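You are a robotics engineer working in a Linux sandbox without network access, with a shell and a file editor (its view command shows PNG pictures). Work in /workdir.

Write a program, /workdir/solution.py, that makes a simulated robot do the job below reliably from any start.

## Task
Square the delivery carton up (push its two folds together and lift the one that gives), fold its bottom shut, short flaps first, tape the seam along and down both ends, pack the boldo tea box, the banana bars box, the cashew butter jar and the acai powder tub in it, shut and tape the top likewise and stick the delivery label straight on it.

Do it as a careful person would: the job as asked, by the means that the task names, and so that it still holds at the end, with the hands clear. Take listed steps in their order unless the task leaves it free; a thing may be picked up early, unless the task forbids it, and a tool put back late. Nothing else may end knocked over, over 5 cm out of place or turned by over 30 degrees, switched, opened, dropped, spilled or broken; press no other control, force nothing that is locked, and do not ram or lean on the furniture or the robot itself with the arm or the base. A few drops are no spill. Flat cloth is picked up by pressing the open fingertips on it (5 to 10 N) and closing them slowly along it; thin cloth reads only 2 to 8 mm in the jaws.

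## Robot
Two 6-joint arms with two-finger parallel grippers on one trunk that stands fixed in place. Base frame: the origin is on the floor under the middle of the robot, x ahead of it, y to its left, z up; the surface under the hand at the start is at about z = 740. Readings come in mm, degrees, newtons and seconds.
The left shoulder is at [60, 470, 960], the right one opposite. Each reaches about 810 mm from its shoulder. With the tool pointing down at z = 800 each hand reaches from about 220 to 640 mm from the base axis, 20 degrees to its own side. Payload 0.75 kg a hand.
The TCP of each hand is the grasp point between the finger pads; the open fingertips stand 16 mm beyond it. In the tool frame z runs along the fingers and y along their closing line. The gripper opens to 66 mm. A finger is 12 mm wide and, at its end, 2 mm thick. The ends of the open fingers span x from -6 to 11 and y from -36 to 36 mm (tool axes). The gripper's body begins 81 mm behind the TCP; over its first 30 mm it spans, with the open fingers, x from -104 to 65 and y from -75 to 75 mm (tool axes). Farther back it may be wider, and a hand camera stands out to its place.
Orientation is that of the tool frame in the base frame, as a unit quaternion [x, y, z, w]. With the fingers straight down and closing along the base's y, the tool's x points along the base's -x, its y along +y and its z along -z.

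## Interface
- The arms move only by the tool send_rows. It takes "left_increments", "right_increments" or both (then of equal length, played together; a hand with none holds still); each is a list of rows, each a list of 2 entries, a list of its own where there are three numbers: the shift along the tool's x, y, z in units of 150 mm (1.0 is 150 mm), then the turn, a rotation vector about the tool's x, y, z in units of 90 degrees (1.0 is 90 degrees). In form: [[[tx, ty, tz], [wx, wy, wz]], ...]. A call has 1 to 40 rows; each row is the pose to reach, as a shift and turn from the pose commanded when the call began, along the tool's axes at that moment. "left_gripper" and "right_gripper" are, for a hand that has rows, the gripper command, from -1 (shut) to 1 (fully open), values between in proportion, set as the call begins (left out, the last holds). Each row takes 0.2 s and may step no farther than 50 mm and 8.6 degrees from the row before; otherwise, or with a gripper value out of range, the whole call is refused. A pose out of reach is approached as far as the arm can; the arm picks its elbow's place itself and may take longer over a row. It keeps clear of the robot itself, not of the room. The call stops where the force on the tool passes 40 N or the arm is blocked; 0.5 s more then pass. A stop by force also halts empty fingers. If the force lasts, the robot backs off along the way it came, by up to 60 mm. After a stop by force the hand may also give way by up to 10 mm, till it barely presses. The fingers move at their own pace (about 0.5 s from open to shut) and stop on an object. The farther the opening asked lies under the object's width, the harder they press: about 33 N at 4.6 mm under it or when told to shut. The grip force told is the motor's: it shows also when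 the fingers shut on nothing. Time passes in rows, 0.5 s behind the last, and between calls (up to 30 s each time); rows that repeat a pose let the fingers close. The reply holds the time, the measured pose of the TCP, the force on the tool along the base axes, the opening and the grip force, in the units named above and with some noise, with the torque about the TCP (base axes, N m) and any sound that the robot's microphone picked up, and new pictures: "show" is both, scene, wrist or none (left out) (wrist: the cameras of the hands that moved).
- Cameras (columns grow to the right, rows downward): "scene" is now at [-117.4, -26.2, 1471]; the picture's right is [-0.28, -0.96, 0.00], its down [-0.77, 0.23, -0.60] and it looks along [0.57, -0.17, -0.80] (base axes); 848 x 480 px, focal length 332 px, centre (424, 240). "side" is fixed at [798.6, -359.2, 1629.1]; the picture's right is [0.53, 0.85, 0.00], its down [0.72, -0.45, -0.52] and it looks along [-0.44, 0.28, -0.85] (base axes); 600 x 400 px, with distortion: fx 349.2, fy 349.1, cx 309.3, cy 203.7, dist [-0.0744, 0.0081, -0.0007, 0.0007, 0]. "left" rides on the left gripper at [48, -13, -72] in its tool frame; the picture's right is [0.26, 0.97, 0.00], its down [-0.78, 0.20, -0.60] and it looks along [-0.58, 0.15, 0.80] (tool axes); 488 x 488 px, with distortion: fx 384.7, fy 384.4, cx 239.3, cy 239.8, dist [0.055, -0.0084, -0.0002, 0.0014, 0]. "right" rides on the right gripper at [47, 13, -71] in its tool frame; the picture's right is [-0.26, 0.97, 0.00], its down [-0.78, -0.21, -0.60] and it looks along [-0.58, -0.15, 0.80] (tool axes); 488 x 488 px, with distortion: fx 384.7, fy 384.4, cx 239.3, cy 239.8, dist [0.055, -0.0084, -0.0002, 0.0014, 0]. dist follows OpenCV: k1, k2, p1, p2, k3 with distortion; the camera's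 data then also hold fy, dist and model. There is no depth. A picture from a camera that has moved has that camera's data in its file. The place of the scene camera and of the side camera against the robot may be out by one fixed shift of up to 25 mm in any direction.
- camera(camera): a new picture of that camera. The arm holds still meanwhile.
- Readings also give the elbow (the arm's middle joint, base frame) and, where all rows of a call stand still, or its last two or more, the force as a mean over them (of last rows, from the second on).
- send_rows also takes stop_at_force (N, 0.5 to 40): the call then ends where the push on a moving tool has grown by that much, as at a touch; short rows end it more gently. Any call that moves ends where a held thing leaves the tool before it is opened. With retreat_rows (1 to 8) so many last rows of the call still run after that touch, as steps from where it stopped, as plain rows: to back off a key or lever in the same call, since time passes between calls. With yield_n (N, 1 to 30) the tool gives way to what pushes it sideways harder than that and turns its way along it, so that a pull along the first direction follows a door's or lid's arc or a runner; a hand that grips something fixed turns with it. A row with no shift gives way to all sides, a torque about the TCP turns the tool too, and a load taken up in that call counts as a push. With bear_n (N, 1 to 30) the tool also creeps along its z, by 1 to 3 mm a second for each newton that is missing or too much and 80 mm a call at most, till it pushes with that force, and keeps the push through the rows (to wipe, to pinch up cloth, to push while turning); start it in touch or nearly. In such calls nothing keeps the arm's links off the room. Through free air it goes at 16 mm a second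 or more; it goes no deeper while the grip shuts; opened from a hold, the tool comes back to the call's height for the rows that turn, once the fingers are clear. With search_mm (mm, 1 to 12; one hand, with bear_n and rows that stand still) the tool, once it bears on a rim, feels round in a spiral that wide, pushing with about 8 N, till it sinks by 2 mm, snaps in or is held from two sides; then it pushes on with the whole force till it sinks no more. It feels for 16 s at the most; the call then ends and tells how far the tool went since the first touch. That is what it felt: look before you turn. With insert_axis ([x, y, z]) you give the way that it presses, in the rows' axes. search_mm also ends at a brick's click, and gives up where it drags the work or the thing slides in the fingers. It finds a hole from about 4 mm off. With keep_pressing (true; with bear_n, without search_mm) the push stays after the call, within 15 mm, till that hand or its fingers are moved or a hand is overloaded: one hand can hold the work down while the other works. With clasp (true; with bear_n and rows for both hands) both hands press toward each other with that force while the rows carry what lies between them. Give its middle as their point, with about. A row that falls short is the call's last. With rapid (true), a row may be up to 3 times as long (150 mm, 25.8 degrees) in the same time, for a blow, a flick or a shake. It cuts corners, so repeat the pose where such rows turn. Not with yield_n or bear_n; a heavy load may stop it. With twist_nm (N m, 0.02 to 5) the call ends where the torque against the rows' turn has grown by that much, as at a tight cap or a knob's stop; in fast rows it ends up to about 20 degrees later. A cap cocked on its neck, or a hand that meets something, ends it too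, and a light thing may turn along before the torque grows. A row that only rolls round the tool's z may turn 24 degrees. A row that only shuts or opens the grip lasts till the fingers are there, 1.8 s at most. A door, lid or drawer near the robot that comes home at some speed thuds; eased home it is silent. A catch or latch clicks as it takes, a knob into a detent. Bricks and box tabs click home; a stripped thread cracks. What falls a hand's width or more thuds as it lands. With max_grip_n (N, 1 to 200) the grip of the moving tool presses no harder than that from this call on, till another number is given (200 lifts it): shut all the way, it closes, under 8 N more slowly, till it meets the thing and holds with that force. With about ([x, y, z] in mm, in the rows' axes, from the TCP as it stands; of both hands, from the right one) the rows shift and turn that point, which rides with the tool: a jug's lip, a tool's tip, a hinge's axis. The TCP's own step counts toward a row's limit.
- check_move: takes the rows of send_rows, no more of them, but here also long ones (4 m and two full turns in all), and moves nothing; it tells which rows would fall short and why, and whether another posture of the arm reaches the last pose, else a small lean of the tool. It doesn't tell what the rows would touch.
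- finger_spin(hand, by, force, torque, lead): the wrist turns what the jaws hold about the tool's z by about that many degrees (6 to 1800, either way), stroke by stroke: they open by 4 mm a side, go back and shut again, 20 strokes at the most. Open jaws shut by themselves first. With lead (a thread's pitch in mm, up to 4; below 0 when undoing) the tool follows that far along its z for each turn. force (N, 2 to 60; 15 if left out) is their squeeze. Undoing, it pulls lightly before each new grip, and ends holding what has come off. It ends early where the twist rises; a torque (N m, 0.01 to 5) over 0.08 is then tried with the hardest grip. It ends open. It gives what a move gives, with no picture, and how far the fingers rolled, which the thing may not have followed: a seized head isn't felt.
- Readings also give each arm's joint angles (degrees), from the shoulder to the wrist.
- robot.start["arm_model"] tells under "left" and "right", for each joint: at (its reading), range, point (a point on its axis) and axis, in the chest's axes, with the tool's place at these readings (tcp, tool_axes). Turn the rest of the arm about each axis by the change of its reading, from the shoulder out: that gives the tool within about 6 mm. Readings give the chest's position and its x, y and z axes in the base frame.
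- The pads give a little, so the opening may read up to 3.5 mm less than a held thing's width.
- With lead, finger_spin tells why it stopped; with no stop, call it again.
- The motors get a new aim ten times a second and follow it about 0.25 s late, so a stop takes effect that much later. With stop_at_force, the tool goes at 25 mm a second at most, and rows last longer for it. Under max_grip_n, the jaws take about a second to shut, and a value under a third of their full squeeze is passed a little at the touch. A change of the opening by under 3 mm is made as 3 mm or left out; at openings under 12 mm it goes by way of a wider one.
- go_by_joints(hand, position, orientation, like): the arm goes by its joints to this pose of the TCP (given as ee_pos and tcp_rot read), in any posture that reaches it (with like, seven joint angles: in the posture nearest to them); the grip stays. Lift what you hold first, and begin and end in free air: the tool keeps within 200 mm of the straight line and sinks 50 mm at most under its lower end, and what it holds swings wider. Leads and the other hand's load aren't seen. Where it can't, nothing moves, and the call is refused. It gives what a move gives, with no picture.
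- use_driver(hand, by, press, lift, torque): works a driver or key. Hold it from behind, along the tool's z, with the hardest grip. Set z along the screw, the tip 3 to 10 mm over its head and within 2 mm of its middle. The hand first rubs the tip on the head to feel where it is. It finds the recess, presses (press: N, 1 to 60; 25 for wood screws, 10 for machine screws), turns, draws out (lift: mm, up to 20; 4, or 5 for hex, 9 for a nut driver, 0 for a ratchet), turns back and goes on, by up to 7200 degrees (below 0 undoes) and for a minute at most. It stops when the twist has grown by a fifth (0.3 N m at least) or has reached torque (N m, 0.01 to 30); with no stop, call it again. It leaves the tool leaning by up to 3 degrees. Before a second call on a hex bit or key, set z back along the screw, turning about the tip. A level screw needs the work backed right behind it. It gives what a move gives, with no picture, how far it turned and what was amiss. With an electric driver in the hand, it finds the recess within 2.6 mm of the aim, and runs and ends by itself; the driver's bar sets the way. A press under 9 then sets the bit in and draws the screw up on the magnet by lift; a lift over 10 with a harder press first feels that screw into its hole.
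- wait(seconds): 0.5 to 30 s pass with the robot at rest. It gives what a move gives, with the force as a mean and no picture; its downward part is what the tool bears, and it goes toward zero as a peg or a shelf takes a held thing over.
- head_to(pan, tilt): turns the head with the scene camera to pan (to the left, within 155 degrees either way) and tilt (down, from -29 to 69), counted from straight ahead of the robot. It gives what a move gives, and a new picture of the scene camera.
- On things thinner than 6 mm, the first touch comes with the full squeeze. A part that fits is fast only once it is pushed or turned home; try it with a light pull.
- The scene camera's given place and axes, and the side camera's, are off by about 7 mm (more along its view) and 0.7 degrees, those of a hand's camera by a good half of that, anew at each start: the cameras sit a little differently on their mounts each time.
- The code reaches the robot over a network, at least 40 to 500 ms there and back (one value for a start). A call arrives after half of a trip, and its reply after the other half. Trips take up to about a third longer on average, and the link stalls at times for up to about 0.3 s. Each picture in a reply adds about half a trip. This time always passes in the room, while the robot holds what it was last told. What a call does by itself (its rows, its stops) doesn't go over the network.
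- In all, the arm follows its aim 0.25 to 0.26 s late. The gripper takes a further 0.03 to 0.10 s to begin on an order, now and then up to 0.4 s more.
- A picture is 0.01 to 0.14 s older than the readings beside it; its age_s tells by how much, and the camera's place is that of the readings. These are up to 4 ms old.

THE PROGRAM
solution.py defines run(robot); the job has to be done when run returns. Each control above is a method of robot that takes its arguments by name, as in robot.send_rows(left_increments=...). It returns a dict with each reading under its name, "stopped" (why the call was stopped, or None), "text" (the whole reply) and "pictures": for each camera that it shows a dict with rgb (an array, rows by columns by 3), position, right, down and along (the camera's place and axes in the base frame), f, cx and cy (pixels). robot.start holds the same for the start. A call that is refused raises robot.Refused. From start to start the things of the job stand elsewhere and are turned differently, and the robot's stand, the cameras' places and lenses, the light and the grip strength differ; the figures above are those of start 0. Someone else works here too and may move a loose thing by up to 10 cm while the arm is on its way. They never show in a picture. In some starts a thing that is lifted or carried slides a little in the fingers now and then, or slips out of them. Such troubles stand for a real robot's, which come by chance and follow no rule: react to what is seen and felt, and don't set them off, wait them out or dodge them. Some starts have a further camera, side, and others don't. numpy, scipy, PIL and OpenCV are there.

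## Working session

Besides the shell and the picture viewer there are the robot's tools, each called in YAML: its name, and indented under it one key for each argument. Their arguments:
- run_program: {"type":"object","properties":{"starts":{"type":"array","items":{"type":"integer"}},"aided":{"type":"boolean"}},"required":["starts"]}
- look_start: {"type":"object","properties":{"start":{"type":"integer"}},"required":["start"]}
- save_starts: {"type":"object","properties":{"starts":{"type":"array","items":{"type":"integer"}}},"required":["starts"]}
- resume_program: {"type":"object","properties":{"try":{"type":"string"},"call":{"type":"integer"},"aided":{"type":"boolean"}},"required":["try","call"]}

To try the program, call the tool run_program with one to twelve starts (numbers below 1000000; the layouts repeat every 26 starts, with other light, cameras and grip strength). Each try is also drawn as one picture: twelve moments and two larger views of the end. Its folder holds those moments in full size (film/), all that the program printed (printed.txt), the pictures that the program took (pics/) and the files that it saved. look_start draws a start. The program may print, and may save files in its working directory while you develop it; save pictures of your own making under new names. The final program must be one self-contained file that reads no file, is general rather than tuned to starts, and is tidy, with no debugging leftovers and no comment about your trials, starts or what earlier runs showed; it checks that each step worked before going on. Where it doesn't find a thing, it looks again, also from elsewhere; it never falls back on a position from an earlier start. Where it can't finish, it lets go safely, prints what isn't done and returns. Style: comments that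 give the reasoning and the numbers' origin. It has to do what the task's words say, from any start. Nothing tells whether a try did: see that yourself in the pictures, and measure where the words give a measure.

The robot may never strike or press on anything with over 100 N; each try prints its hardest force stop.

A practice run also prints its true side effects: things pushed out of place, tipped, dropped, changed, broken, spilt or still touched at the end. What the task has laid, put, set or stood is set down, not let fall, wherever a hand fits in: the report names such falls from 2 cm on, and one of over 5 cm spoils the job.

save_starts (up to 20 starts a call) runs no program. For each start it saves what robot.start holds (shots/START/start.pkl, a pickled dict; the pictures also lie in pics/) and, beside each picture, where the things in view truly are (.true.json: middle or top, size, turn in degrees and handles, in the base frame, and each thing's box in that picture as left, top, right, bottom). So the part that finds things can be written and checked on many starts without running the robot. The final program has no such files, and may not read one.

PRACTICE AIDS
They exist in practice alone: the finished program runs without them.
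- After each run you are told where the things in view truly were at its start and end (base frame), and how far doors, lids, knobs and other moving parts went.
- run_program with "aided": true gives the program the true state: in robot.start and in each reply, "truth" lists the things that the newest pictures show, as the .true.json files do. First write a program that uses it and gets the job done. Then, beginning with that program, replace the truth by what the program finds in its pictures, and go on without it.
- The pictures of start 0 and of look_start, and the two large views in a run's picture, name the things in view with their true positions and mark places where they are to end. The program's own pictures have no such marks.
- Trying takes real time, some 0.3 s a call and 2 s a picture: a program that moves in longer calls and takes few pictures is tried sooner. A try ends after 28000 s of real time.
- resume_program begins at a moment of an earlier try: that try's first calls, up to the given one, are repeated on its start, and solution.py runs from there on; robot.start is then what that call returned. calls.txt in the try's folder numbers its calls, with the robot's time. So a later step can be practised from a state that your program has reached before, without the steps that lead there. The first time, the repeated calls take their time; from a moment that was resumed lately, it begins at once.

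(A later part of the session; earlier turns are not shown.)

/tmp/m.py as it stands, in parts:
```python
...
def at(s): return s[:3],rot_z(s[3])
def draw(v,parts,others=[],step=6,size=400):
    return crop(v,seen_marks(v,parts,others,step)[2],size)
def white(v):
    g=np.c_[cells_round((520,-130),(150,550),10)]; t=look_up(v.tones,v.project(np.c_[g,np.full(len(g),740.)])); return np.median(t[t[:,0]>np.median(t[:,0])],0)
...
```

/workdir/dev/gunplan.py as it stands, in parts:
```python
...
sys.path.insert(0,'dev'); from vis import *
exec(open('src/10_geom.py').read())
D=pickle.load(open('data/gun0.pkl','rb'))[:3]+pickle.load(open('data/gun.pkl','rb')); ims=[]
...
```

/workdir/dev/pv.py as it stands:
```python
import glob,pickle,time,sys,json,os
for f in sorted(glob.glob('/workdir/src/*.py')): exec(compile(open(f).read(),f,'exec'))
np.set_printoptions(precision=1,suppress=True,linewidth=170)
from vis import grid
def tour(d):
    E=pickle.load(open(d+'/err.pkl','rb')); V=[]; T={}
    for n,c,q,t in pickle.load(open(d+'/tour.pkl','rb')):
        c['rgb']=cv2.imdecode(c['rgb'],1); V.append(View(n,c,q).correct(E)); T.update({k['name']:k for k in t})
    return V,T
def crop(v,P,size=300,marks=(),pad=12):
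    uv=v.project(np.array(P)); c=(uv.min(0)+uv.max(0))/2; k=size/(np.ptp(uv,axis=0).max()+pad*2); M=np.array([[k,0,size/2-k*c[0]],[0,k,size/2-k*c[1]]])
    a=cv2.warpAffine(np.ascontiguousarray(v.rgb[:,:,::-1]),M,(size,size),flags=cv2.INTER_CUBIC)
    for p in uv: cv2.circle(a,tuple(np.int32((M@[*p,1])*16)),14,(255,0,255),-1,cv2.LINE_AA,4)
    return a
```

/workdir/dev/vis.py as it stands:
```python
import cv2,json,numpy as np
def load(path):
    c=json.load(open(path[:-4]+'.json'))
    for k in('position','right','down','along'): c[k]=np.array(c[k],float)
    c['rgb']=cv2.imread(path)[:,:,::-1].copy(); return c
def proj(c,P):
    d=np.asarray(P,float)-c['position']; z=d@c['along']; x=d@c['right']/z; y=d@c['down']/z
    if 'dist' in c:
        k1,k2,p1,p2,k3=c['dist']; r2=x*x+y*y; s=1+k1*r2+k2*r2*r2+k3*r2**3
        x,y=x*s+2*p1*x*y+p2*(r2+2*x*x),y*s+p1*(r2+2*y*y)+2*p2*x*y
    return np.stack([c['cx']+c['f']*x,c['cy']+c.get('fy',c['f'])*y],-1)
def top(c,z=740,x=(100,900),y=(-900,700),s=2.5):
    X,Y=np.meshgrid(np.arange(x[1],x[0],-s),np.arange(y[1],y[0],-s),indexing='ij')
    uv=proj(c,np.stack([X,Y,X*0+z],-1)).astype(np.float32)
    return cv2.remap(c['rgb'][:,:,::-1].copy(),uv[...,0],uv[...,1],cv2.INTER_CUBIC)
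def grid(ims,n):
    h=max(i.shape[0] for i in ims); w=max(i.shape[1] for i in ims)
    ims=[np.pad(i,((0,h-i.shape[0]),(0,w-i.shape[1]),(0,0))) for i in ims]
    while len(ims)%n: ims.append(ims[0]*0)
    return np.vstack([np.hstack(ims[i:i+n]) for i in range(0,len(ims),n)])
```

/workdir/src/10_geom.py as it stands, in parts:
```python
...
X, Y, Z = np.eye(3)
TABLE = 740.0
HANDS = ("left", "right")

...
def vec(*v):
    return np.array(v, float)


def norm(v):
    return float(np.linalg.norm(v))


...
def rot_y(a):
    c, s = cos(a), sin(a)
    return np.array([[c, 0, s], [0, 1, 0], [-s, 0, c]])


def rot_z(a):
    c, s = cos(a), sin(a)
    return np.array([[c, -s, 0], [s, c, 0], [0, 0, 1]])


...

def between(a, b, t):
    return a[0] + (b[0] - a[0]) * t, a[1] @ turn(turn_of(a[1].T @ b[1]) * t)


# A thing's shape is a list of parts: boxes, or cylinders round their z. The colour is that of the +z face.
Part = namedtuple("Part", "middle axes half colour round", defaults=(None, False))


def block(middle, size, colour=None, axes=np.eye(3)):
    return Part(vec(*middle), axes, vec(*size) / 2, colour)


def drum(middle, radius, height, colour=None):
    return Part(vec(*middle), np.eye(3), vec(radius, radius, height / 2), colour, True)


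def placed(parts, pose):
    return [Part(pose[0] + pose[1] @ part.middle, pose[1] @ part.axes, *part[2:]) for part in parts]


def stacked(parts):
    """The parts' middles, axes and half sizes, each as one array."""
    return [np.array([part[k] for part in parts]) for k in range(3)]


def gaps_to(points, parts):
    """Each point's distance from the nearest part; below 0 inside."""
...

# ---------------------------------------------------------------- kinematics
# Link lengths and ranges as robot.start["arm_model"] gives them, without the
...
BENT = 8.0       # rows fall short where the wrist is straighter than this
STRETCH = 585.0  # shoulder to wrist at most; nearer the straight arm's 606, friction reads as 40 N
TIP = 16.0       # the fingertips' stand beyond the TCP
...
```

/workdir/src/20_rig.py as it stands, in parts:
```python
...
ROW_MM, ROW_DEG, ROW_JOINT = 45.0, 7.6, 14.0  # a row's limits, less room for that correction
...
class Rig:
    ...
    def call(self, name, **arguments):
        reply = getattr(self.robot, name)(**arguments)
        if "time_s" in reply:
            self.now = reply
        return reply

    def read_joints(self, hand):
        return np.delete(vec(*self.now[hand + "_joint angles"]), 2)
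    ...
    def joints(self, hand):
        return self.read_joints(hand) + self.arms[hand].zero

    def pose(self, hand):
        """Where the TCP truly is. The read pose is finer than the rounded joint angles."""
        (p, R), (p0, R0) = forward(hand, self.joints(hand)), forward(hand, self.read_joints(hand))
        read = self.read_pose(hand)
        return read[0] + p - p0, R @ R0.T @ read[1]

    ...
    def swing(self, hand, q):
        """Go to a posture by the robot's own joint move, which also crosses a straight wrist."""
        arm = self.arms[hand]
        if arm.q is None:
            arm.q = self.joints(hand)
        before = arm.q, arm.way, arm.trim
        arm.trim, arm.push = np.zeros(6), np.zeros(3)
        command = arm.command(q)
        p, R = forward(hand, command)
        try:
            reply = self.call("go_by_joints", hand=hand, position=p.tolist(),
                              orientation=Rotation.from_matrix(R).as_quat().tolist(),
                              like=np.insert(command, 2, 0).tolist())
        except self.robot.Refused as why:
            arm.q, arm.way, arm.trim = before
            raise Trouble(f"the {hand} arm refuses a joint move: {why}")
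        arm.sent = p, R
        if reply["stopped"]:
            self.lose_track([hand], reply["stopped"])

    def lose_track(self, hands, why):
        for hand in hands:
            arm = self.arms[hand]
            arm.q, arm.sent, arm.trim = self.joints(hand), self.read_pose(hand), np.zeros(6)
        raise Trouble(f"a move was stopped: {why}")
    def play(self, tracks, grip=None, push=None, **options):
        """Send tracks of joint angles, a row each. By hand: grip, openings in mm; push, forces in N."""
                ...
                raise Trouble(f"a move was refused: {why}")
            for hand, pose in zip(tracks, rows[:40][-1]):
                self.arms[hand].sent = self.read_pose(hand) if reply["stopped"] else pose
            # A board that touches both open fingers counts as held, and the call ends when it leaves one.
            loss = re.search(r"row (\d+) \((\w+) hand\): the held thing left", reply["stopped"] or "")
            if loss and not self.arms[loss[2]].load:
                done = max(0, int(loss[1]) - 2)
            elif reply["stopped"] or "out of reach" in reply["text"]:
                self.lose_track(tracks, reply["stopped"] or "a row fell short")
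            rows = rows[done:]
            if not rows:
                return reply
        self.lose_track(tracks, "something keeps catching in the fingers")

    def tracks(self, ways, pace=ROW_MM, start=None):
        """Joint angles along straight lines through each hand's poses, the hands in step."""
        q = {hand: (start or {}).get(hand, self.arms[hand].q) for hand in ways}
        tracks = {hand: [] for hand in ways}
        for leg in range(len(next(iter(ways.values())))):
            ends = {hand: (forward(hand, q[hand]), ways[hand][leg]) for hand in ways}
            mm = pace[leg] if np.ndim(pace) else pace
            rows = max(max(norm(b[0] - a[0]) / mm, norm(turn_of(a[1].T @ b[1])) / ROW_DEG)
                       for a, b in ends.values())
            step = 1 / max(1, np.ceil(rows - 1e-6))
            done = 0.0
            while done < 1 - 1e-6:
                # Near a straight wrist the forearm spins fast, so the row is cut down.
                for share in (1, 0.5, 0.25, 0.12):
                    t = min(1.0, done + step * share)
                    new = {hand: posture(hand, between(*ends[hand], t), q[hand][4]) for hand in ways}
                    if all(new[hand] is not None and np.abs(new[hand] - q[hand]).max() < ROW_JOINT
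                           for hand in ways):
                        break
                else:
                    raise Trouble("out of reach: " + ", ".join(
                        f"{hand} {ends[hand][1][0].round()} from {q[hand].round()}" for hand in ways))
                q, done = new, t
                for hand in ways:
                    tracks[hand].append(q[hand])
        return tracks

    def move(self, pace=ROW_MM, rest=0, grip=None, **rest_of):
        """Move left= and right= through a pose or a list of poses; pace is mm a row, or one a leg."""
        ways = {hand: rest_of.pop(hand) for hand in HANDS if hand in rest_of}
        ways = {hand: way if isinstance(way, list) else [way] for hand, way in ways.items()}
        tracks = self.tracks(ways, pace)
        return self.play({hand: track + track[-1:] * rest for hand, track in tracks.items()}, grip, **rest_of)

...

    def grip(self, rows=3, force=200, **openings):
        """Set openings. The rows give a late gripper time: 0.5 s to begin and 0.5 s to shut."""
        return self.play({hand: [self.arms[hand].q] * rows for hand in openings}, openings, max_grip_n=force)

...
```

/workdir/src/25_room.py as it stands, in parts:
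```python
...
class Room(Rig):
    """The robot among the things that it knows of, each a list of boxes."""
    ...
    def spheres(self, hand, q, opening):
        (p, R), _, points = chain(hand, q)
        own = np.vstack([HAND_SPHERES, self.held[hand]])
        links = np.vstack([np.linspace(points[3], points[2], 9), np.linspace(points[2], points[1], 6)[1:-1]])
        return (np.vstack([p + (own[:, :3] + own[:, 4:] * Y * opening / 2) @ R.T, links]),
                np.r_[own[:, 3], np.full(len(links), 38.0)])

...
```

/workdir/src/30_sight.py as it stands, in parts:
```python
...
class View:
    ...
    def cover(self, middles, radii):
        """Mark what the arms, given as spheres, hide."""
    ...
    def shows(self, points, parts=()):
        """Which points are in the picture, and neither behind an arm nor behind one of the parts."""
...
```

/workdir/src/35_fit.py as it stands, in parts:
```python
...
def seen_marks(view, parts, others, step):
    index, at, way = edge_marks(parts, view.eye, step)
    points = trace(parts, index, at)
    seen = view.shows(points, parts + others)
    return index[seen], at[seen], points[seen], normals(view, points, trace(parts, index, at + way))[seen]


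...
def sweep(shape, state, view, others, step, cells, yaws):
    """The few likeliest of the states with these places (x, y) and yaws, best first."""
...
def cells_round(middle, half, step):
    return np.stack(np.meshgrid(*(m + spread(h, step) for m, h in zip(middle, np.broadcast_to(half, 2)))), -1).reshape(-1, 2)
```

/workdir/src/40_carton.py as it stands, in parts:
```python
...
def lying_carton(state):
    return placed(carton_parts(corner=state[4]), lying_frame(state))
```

```bash
cd /workdir && cat > /tmp/m2.py <<'E'
from m import *
class F: start=None
room=Room(F)
def load(s):
    V,T=tour(f'/workdir/runs/073_start{s}'); E=pickle.load(open(f'/workdir/runs/073_start{s}/err.pkl','rb'))
    for v in V:
        S=[room.spheres(h,v.joints[h]+E[h][:6],66) for h in HANDS]; v.cover(np.vstack([s[0] for s in S]),np.concatenate([s[1] for s in S]))
    V[-1].white=white(V[-1]); return V,T
if __name__=='__main__':
 ims=[]
 for s in (0,9,12,14,17,22):
    V,T=load(s); v=V[-1]; t=T['delivery carton']
    y,q,n=fit(lying_carton,vec(*t['centre'][:2],740,t['yaw'],2),vec(10,10,10,4,0),V[:21],[],10,(14,9,6,4,4)); z=y[2]; print(s,y,q)
    for n,r,h in(('cashew butter jar',27,66),('acai powder tub',26,75)):
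        sh=lambda s:placed([drum((0,0,s[6]-s[5]/2),s[4],s[5]),drum((0,0,(h-18)/2),r,h-18)],at(s))
        x,q,_=fit(sh,vec(*T[n]['centre'][:2],z,0,23,13,h),vec(8,8,0,0,2,2,2),V[:21],[],5,(12,9,6,4,3,3)); print('  ',n,x,'%.2f'%q)
    t=T['label feeder']
    sh=lambda s:placed([block((0,s[4],75),(s[5],s[6],.2)),block((0,s[7],37),(s[8],s[9],74))],at(s))
    x,q,_=fit(sh,vec(*t['centre'][:2],z,t['yaw'],-26,76,114,0,120,118),vec(8,8,3,3,0,2,2,2,2,2),V[:21],[],5,(12,9,6,4,3,3)); print('  feeder',x,'%.2f'%q)
    sh=lambda s:placed([block((s[4]/2,0,-14),(s[4],s[5],28),'white')],at(s)); t0=time.time()
    c=sweep(sh,vec(0,0,z,0,720,1300),v,[],40,cells_round((290,-200),(130,200),10),np.arange(-16,16.1,1.))
    x,q,_=fit(sh,c[0],vec(20,20,0,2,30,30),[v],[],20,(40,30,20,12,9,6,4)); print('  table',c[0],x,'%.2f'%q,time.time()-t0)
    if s in(9,): ims.append(draw(v,sh(x),step=30,size=500))
    if s in(0,12):
        c={0:(736,-259,3),12:(755,-261,-1)}[s]
        sh=lambda s:placed([block(rot_y(s[4])@vec(2,0,s[5]/2)+vec(0,0,s[7]),(4,s[6],s[5]),axes=rot_y(s[4]))],at(s))
        x,q,_=fit(sh,vec(c[0]-93,c[1]-3,z,c[2],27,297,420,0),vec(10,10,0,3,3,5,5,3),V[:21],[],10,(25,16,12,9,6,4,3,3)); print('  leaflet',x,'%.2f'%q)
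        ims.append(draw(v,sh(x),step=10,size=500))
    t=T['green tape gun']; P=np.array([vec(*t['centre'])+rot_z(t['yaw'])@(vec(*t['size'])/2*k) for k in itertools.product((-1,1),repeat=3)])
    vs=[w for w in V[:20] if w.shows(P).sum()>=7]; vs.sort(key=lambda v:norm(v.eye-P[0]))
    ims+=[crop(w,P,500,pad=0) for w in vs[:1]]
 cv2.imwrite('/workdir/v/a.png',grid(ims[:6],3))
E
rm -f v/a.png; cd /tmp && python3 m2.py
```

```text
0 [ 381.9 -186.9  738.1  -91.6    2. ] 0.7959363957597173
   cashew butter jar [385.8 220.4 738.1   0.   23.   13.5  65.1] 0.94
   acai powder tub [556.  -50.3 738.1   0.   23.   14.1  72.7] 0.97
  feeder [557.7 101.  737.5 -85.9 -26.   76.  114.   -1.5 120.  118. ] 0.88
  table [ 235.  -265.   738.1    4.   720.  1300. ] [ 235.4 -266.2  738.1    3.5  720.4 1300. ] 0.85 0.3628392219543457
  leaflet [ 637.3 -260.1  738.1    3.9   30.4  301.8  420.     4.3] 0.96
9 [ 510.5 -134.5  738.7 -101.2    2. ] 0.7750332005312085
   cashew butter jar [489.5  80.6 738.7   0.   23.   13.4  65.2] 0.97
   acai powder tub [362.1  34.7 738.7   0.   23.   13.1  74.7] 0.98
  feeder [712.9 139.6 739.4 -89.6 -26.   76.  114.   -2.4 120.  118. ] 0.90
  table [ 285.  -135.   738.7   -4.   720.  1300. ] [ 286.4 -138.4  738.7   -3.7  721.8 1300. ] 0.97 0.34508585929870605
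12 [ 455.9 -184.6  740.9  -90.9    2. ] 0.8055839291794348
   cashew butter jar [331.3  21.8 740.9   0.   23.   13.4  65.2] 0.98
   acai powder tub [523.1 235.5 740.9   0.   23.   13.1  74.7] 0.96
  feeder [603.6 103.9 742.8 -90.2 -26.   76.  114.   -0.7 120.  118. ] 0.89
  table [ 255.  -245.   740.9    0.   720.  1300. ] [ 252.2 -237.5  740.9   -0.7  716.7 1300. ] 0.89 0.31469011306762695
  leaflet [ 656.7 -263.3  740.9   -0.7   30.1  304.2  420.     6.3] 0.97
14 [ 492.2 -119.8  739.9  -86.8    2. ] 0.7797619047619048
   cashew butter jar [452.1 369.2 739.9   0.   23.   13.1  65.8] 0.99
   acai powder tub [439.8 260.2 739.9   0.   23.   14.3  72.4] 0.94
  feeder [681.5 187.9 739.5 -66.6 -26.   76.  114.   -1.3 120.  118. ] 0.91
  table [ 355.  -225.   739.9   10.   720.  1300. ] [ 349.  -189.5  739.9    9.9  720.3 1300. ] 0.97 0.3310396671295166
17 [ 379.7 -202.5  744.6  -82.9    2. ] 0.8218100056211355
   cashew butter jar [336.5 -10.1 744.6   0.   23.   14.   64. ] 0.98
   acai powder tub [422.9 269.3 744.6   0.   23.   15.   71. ] 0.97
  feeder [547.7  94.4 744.7 -76.2 -26.   76.  114.   -1.1 120.  118. ] 0.90
  table [ 215.  -235.   744.6   -4.   720.  1300. ] [ 215.3 -237.5  744.6   -3.4  720.4 1300. ] 0.75 0.30345821380615234
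22 [ 420.5 -289.7  737.9 -123.7    2. ] 0.769
   cashew butter jar [384.1  74.5 737.9   0.   23.   13.3  65.4] 0.96
   acai powder tub [443.3 143.5 737.9   0.   23.   13.7  73.6] 0.96
  feeder [ 565.4   23.4  737.2 -110.   -26.    76.   114.    -1.4  120.   118. ] 0.89
  table [ 235.  -265.   737.9  -14.   720.  1300. ] [ 232.6 -267.7  737.9  -14.3  718.2 1300. ] 0.75 0.3018157482147217
```

View /workdir/v/a.png

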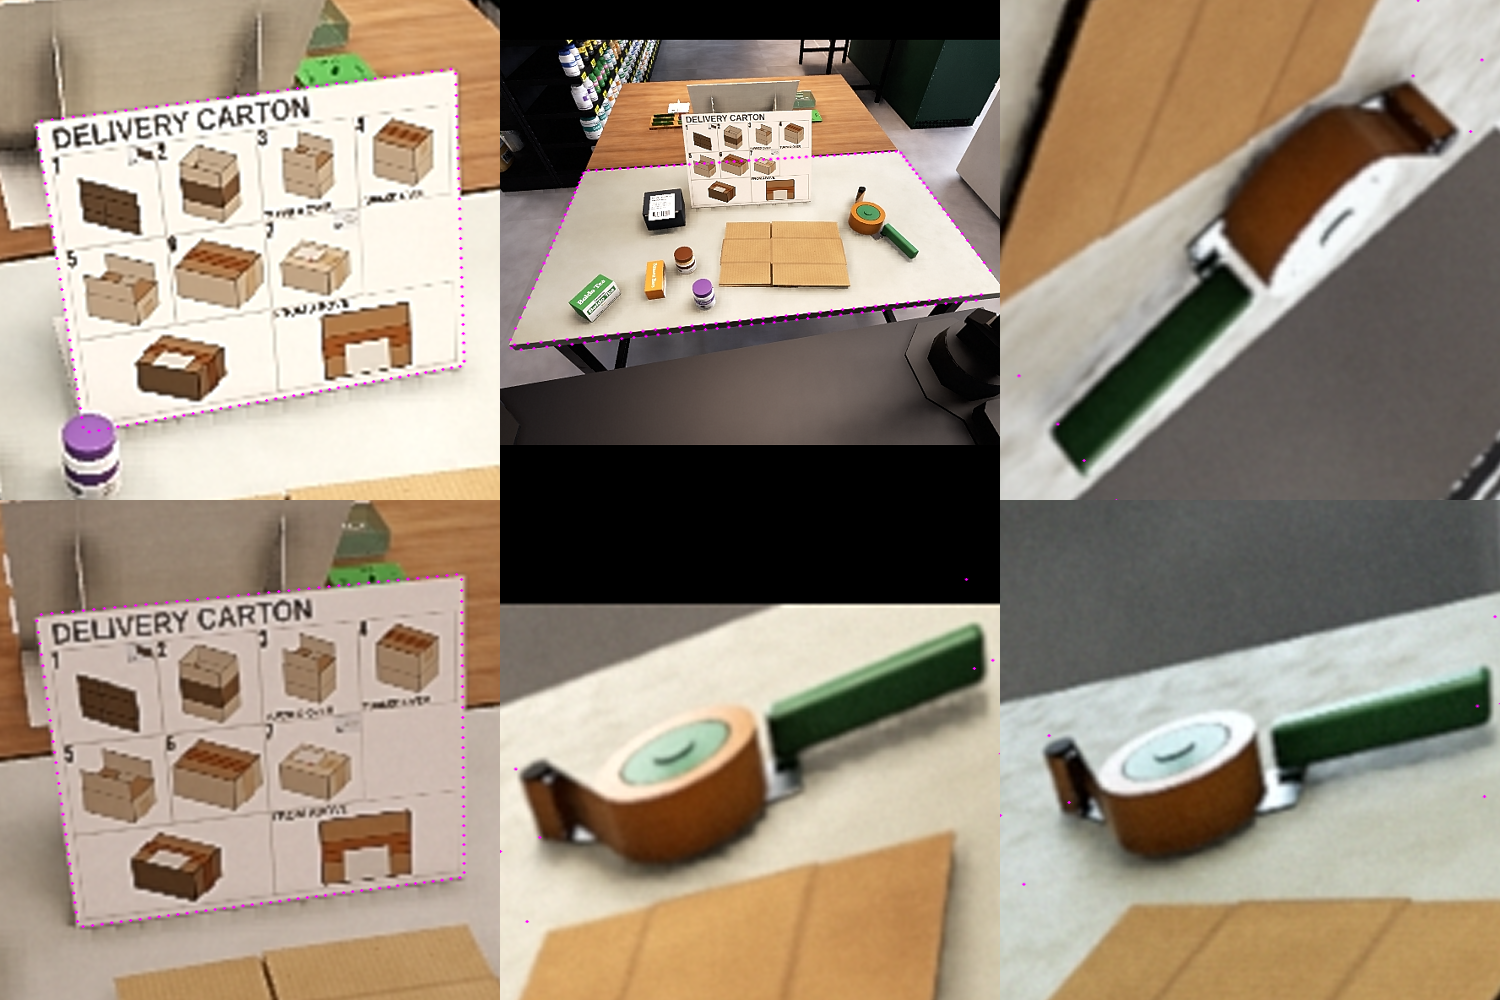

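```bash
cd /workdir && cat > /tmp/m3.py <<'E'
from m2 import *
import pv
_em=pv.edge_marks
def em(parts,eye,step):
    i,a,w=_em(parts,eye,step); h=stacked(parts)[2][i]; return i,a/h,w/h
def tr(parts,index,at):
    middle,axes,half=stacked(parts); return middle[index]+np.einsum("nij,nj->ni",axes[index],at*half[index])
pv.edge_marks=em; pv.trace=tr
ims=[]
for s in (0,9,12,14,17,22):
    V,T=load(s); v=V[-1]; t=T['delivery carton']
    y,q,n=fit(lying_carton,vec(*t['centre'][:2],740,t['yaw'],2),vec(10,10,10,4,0),V[:21],[],10,(14,9,6,4,4,3,3,3)); z=y[2]; print(s,y,q)
    def sh(s):
        pv.FLAP,pv.SLOT=s[5:]; return lying_carton(s)
    print('  carton',fit(sh,np.r_[y,76,3],vec(10,10,10,4,1,2,2),V[:21],[],10,(5,4,4,3,3,3))); pv.FLAP,pv.SLOT=76,3
    for n,r,h in(('cashew butter jar',27,66),('acai powder tub',26,75)):
        sh=lambda s:placed([drum((0,0,s[6]-s[5]/2),s[4],s[5]),drum((0,0,(h-18)/2),s[7],h-18)],at(s))
        x,q,_=fit(sh,vec(*T[n]['centre'][:2],z,0,23,13,h,r),vec(8,8,0,0,2,2,2,2),V[:21],[],5,(12,9,6,4,3,3)); print('  ',n,x[4:],'%.2f'%q)
    sh=lambda s:placed([block((s[4]/2,0,-s[6]/2),(s[4],s[5],s[6]),'white')],at(s)); t0=time.time()
    c=sweep(sh,vec(0,0,z,0,720,1300,28),v,[],40,cells_round((290,-200),(130,200),10),np.arange(-16,16.1,1.))
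    x,q,_=fit(sh,c[0],vec(20,20,0,2,30,30,5),[v],[],20,(40,30,20,12,9,6,4)); print('  table',x,'%.2f'%q)
    t=T['green tape gun']; g=vec(*t['centre'])+rot_z(t['yaw'])@vec(-45,-18,0)
    sh=lambda s:placed([block((-44,0,0),s[4:7]),drum(s[7:10],s[10],s[11]),drum((s[7],s[8],s[9]+s[11]/2),s[12],1),drum((s[13],s[14],s[15]),s[16],s[17])],at(s))
    x,q,_=fit(sh,vec(*g[:2],z+29,t['yaw'],130,20,28,80,27,1,53.5,48,38,185.5,-31.5,1,13,52),vec(8,8,2,3,*[2]*14),V[:21],[],5,(12,9,6,4,3,3,3)); print('  gun',x[:3]-g,x[4:],'%.2f'%q)
    if s in(9,12,14):
      ims.append(draw(v,sh(x),size=500))
      vs=sorted(V[:20],key=lambda w:-len(seen_marks(w,sh(x),[],10)[0])); ims+=[draw(w,sh(x),size=500) for w in vs[:1]]
cv2.imwrite('/workdir/v/a.png',grid(ims[:6],3))
E
rm -f v/a.png; cd /tmp && python3 m3.py; ls /workdir/runs/072*/pics | tr '\n' ' '; cat /workdir/runs/072*/pics/$(ls /workdir/runs/072*/pics | grep 'right.json' | head -1)
```

```text
0 [ 382.2 -187.   737.8  -91.4    2. ] 0.802660753880266
  carton (array([ 382.7, -186.4,  737.7,  -91.4,    1.9,   75.4,    3.1]), np.float64(0.8166151126822802), np.int64(1848))
   cashew butter jar [25.  13.2 65.3 26.2] 0.95
   acai powder tub [24.3 14.4 73.5 24.1] 0.97
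  table [ 244.8 -265.8  737.8    3.7  706.1 1296.4   24.1] 0.81
  gun [ 0.7  3.2 -3.5] [129.8  18.8  28.2  80.5  27.4   1.5  53.5  47.8  37.4 185.4 -31.7   0.6  11.4  52.3] 0.95
9 [ 510.6 -134.6  738.7 -101.2    2. ] 0.7746815286624203
  carton (array([ 510.8, -134.8,  738.4, -101.3,    2.1,   75.9,    2.7]), np.float64(0.7698433766923282), np.int64(2900))
   cashew butter jar [25.2 12.5 65.8 26.6] 0.98
   acai powder tub [24.3 13.7 75.  24.3] 0.97
  table [ 301.3 -139.1  738.7   -3.7  705.1 1297.4   26.8] 0.72
  gun [-2.8 -5.8 -2. ] [129.7  17.4  28.6  80.7  26.5   0.6  54.1  48.8  37.7 186.1 -31.4   1.1  10.   52.2] 0.97
12 [ 456.  -184.6  740.9  -91.     2. ] 0.8099285957157429
  carton (array([ 456.2, -185. ,  740.8,  -91. ,    1.9,   76.2,    2.2]), np.float64(0.8138661202185792), np.int64(2383))
   cashew butter jar [25.1 12.8 65.6 26.4] 0.98
   acai powder tub [24.5 13.7 75.3 24.1] 0.97
  table [ 258.6 -239.4  740.9   -0.7  718.7 1305.6   14.1] 0.89
  gun [-0.1 -7.6 -1.3] [130.1  19.4  28.2  81.1  27.2   0.2  53.9  48.1  36.9 186.  -31.8   0.9  11.6  52.3] 0.97
14 [ 492.4 -119.7  739.8  -86.8    2. ] 0.7688564476885644
  carton (array([ 492.3, -119.1,  740.1,  -86.9,    2.1,   75.4,    3.5]), np.float64(0.778675282714055), np.int64(2892))
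   cashew butter jar [24.9 13.2 65.6 25.8] 1.00
   acai powder tub [24.4 14.1 73.3 24.5] 0.96
  table [ 356.9 -187.1  739.8    9.9  710.5 1297.    14.7] 0.94
  gun [-1.   3.6 -0.2] [129.3  18.3  28.5  81.   26.6   0.6  53.6  47.7  37.7 183.6 -30.8   0.8  12.7  52.1] 0.98
17 [ 379.8 -202.6  744.5  -83.     2. ] 0.8161888701517707
  carton (array([ 379.6, -202.5,  744.6,  -83. ,    1.9,   76.4,    2.6]), np.float64(0.8198300283286118), np.int64(1447))
   cashew butter jar [24.  11.2 65.5 25.9] 0.93
   acai powder tub [24.1 13.  71.8 24.8] 0.97
  table [ 223.4 -235.1  744.5   -3.9  708.6 1301.    27.4] 0.72
  gun [3.8 4.5 4.6] [129.7  19.   27.7  80.9  26.5   0.7  53.6  47.3  38.4 184.6 -31.    1.7  14.7  51.5] 0.96
22 [ 420.7 -289.7  737.8 -123.7    2. ] 0.781437125748503
  carton (array([ 421. , -289.5,  737.1, -123.8,    2.4,   75.2,    3.1]), np.float64(0.7850049652432969), np.int64(1581))
   cashew butter jar [25.3 12.7 65.6 26.2] 0.98
   acai powder tub [24.4 13.8 74.1 23.7] 0.97
  table [ 240.4 -265.9  737.8  -14.3  708.  1292.8   13.6] 0.81
  gun [-1.9  3.2 -2. ] [129.8  19.1  27.5  80.5  27.4   1.5  53.2  47.5  37.  185.2 -31.5   0.8  11.7  51.8] 1.00
296_scene.json 296_scene.png 303_scene.json 303_scene.png 314_scene.json 314_scene.png 315_scene.json 315_scene.png 316_scene.json 316_scene.png 317_scene.json 317_scene.png 318_scene.json 318_scene.png 319_scene.json 319_scene.png 320_scene.json 320_scene.png 324_scene.json 324_scene.png 325_scene.json 325_scene.png 327_scene.json 327_scene.png 328_scene.json 328_scene.png 329_scene.json 329_scene.png 330_scene.json 330_scene.png 331_scene.json 331_scene.png 332_scene.json 332_scene.png 333_scene.json 333_scene.png 334_scene.json 334_scene.png 335_scene.json 335_scene.png 345_right.json 345_right.png 346_right.json 346_right.png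 357_right.json 357_right.png 361_right.json 361_right.png 363_right.json 363_right.png 366_right.json 366_right.png 370_right.json 370_right.png 372_right.json 372_right.png 374_right.json 374_right.png {"position": [529.7, -329.6, 941.1], "right": [0.9911, 0.1097, 0.0752], "down": [0.1309, -0.7038, -0.6982], "along": [-0.0237, 0.7019, -0.7119], "f": 384.7, "cx": 239.3, "cy": 239.8, "fy": 384.4, "dist": [0.055, -0.0084, -0.0002, 0.0014, 0], "model": "radial", "age_s": 0.039}
```

View /workdir/v/a.png

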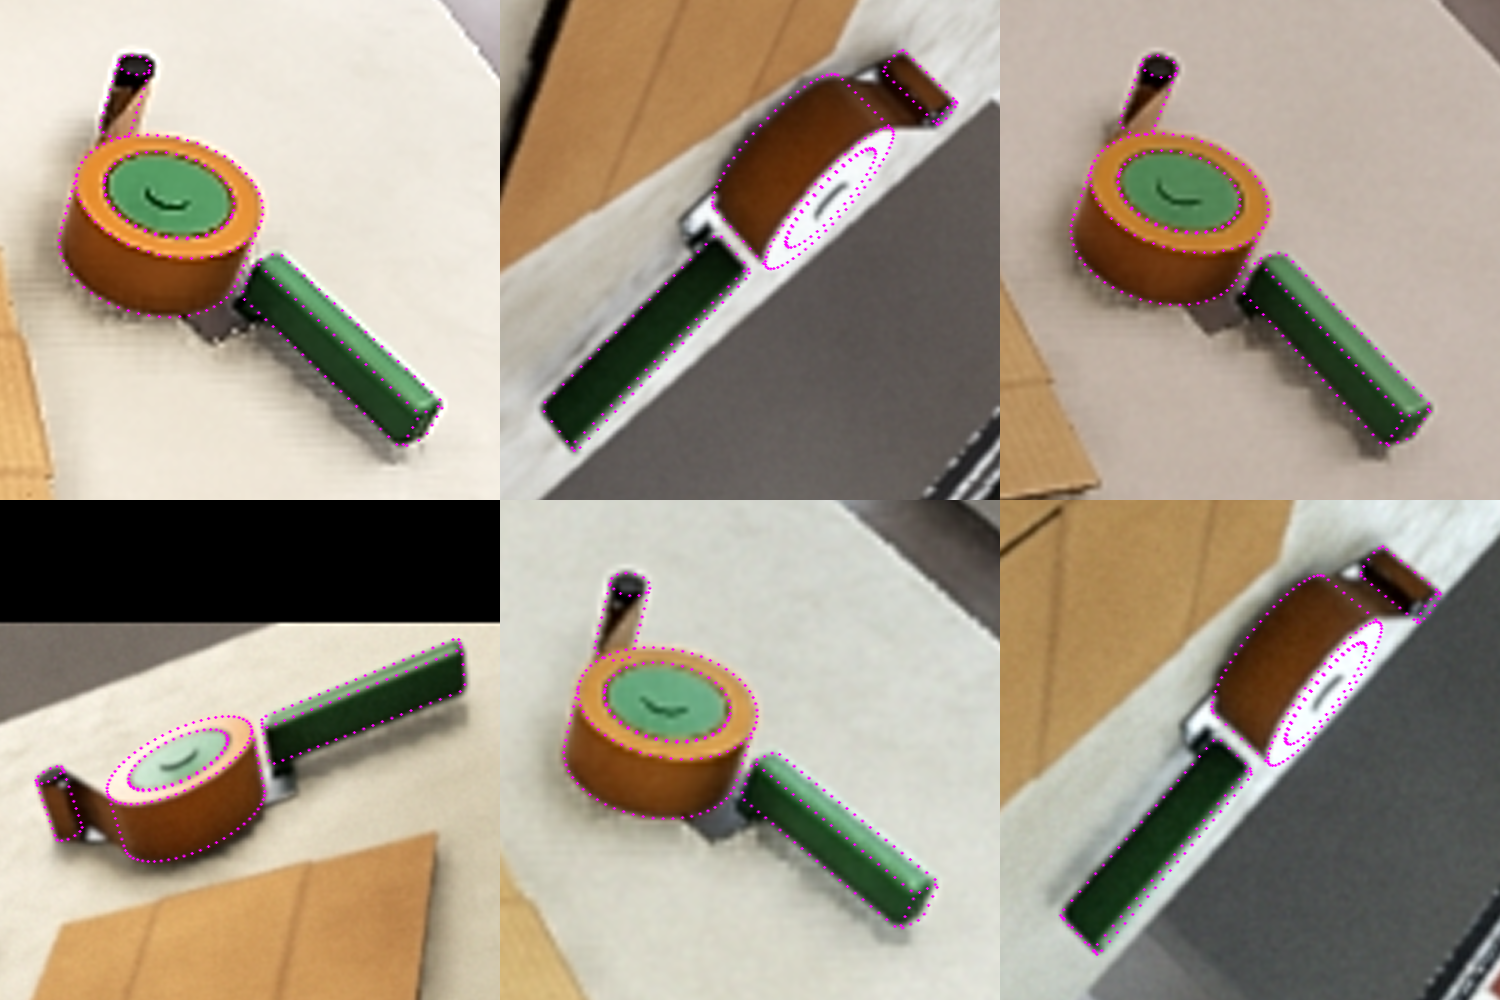

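```bash
cd /workdir && df -h . | tail -1 && du -sh runs && python3 - <<'E'
import re
s=open('src/10_geom.py').read()
s=s.replace('''TABLE = 740.0
''','''TABLE = 740.0  # about the height of its top, as given
''')
s=s.replace('''def between(a, b, t):''','''def compose(a, b):
    """Pose b, given in frame a, in the frame that a is given in."""
    return a[0] + a[1] @ b[0], a[1] @ b[1]


def inverse(pose):
    return -pose[1].T @ pose[0], pose[1].T


def between(a, b, t):''')
s=s.replace('''"middle axes half colour round", defaults=(None, False))''','''"middle axes half colour round tag", defaults=(None, False, None))''')
s=s.replace('''def block(middle, size, colour=None, axes=np.eye(3)):
    return Part(vec(*middle), axes, vec(*size) / 2, colour)''','''def block(middle, size, colour=None, axes=np.eye(3), tag=None):
    return Part(vec(*middle), axes, vec(*size) / 2, colour, False, tag)''')
s=s.replace('''Part(pose[0] + pose[1] @ part.middle, pose[1] @ part.axes, *part[2:])''','''Part(*compose(pose, part), *part[2:])''')
s=s.replace('''# ---------------------------------------------------------------- kinematics''','''def filling(parts):
    """Spheres that fill the parts, each as x, y, z and radius."""
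    spheres = []
    for part in parts:
        radius = min(12, *part.half)
        room = part.half - radius
        grid = np.array(list(itertools.product(*(np.linspace(-r, r, 1 + int(np.ceil(r / 18))) for r in room))))
        if part.round:
            grid[:, :2] /= np.maximum(1, np.hypot(grid[:, :1], grid[:, 1:2]) / (room[0] + 1e-9))
        spheres.append(np.c_[part.middle + grid @ part.axes.T, np.full(len(grid), radius)])
    return np.vstack(spheres)


def gap_between(spheres, parts):
    return (gaps_to(spheres[:, :3], parts) - spheres[:, 3]).min()


# ---------------------------------------------------------------- kinematics''')
s=s.replace("STRETCH = 585.0","STRETCH = 580.0")
open('src/10_geom.py','w').write(s)

s=open('src/20_rig.py').read()
s=s.replace('''        if "time_s" in reply:
            self.now = reply
''','''        if "time_s" in reply:
            self.now = reply
        for line in re.findall(r"heard: (.*)", reply["text"]):
            self.heard += re.findall(r"\\w+", line)
''')
s=s.replace('''        if reply["stopped"]:
            self.lose_track([hand], reply["stopped"])

    def lose_track(self, hands, why):
        for hand in hands:
            arm = self.arms[hand]
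''','''        if reply["stopped"]:
            self.lose_track(reply["stopped"])

    def lose_track(self, why):
        """After a stop the robot takes the measured poses as the commanded ones."""
        for hand, arm in self.arms.items():
''')
s=s.replace("self.lose_track(tracks, ","self.lose_track(")
a=s.index("    def move(self"); b=s.index("    def grip(")
s=s[:a]+'''    def move(self, ways, pace=ROW_MM, grip=None, push=None):
        """Move each hand through its list of poses; pace is in mm a row."""
        return self.play(self.tracks(ways, pace), grip, push)

'''+s[b:]
s=s.replace('''            mm = pace[leg] if np.ndim(pace) else pace
            rows = max(max(norm(b[0] - a[0]) / mm,''','''            rows = max(max(norm(b[0] - a[0]) / pace,''')
open('src/20_rig.py','w').write(s)
E
grep -h "heard\|stopped\|commanded" runs/07[0-2]*/log.txt runs/05[0-9]*/log.txt | cut -c1-330 | sed 's/^ *! [0-9]* //' | sort | uniq -c | sort -rn | head -14
```

```text
/dev/vda        252G  2.4G   79G   3% /
805M	runs
     26 send_rows ['heard: rip'] None
      7 send_rows ['heard: rip, rip'] None
      4 send_rows ['heard: snap'] None
      2 send_rows ['stops so far: 1, the hardest at 40 N', 'stopped in row 3 (right hand): the force on the tool passed its limit at 40 N (the readings are from after the stop); the commanded pose is now the measured one'] stopped in row 3 (right hand): the force on the tool passed its limit at 40 N (the readings are from after t
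      2 <run_path>.Trouble: a move was stopped: stopped in row 3 (right hand): the force on the tool passed its limit at 40 N (the readings are from after the stop); the commanded pose is now the measured one
      1 send_rows ['stops so far: 1, the hardest at 40 N', 'stopped in row 6 (right hand): the force on the tool passed its limit at 40 N (the readings are from after the stop); the commanded pose is now the measured one'] stopped in row 6 (right hand): the force on the tool passed its limit at 40 N (the readings are from after 
      1 send_rows ['stops so far: 1', 'stopped in row 3 (right hand): the arm was blocked; the commanded pose is now the measured one'] stopped in row 3 (right hand): the arm was blocked; the commanded pose is now the measured one
      1 send_rows ['heard: snap, rip'] None
      1 send_rows ['heard: rip, rip, snap, rip'] None
      1 <run_path>.Trouble: a move was stopped: stopped in row 6 (right hand): the force on the tool passed its limit at 40 N (the readings are from after the stop); the commanded pose is now the measured one
      1 <run_path>.Trouble: a move was stopped: stopped in row 3 (right hand): the arm was blocked; the commanded pose is now the measured one
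```

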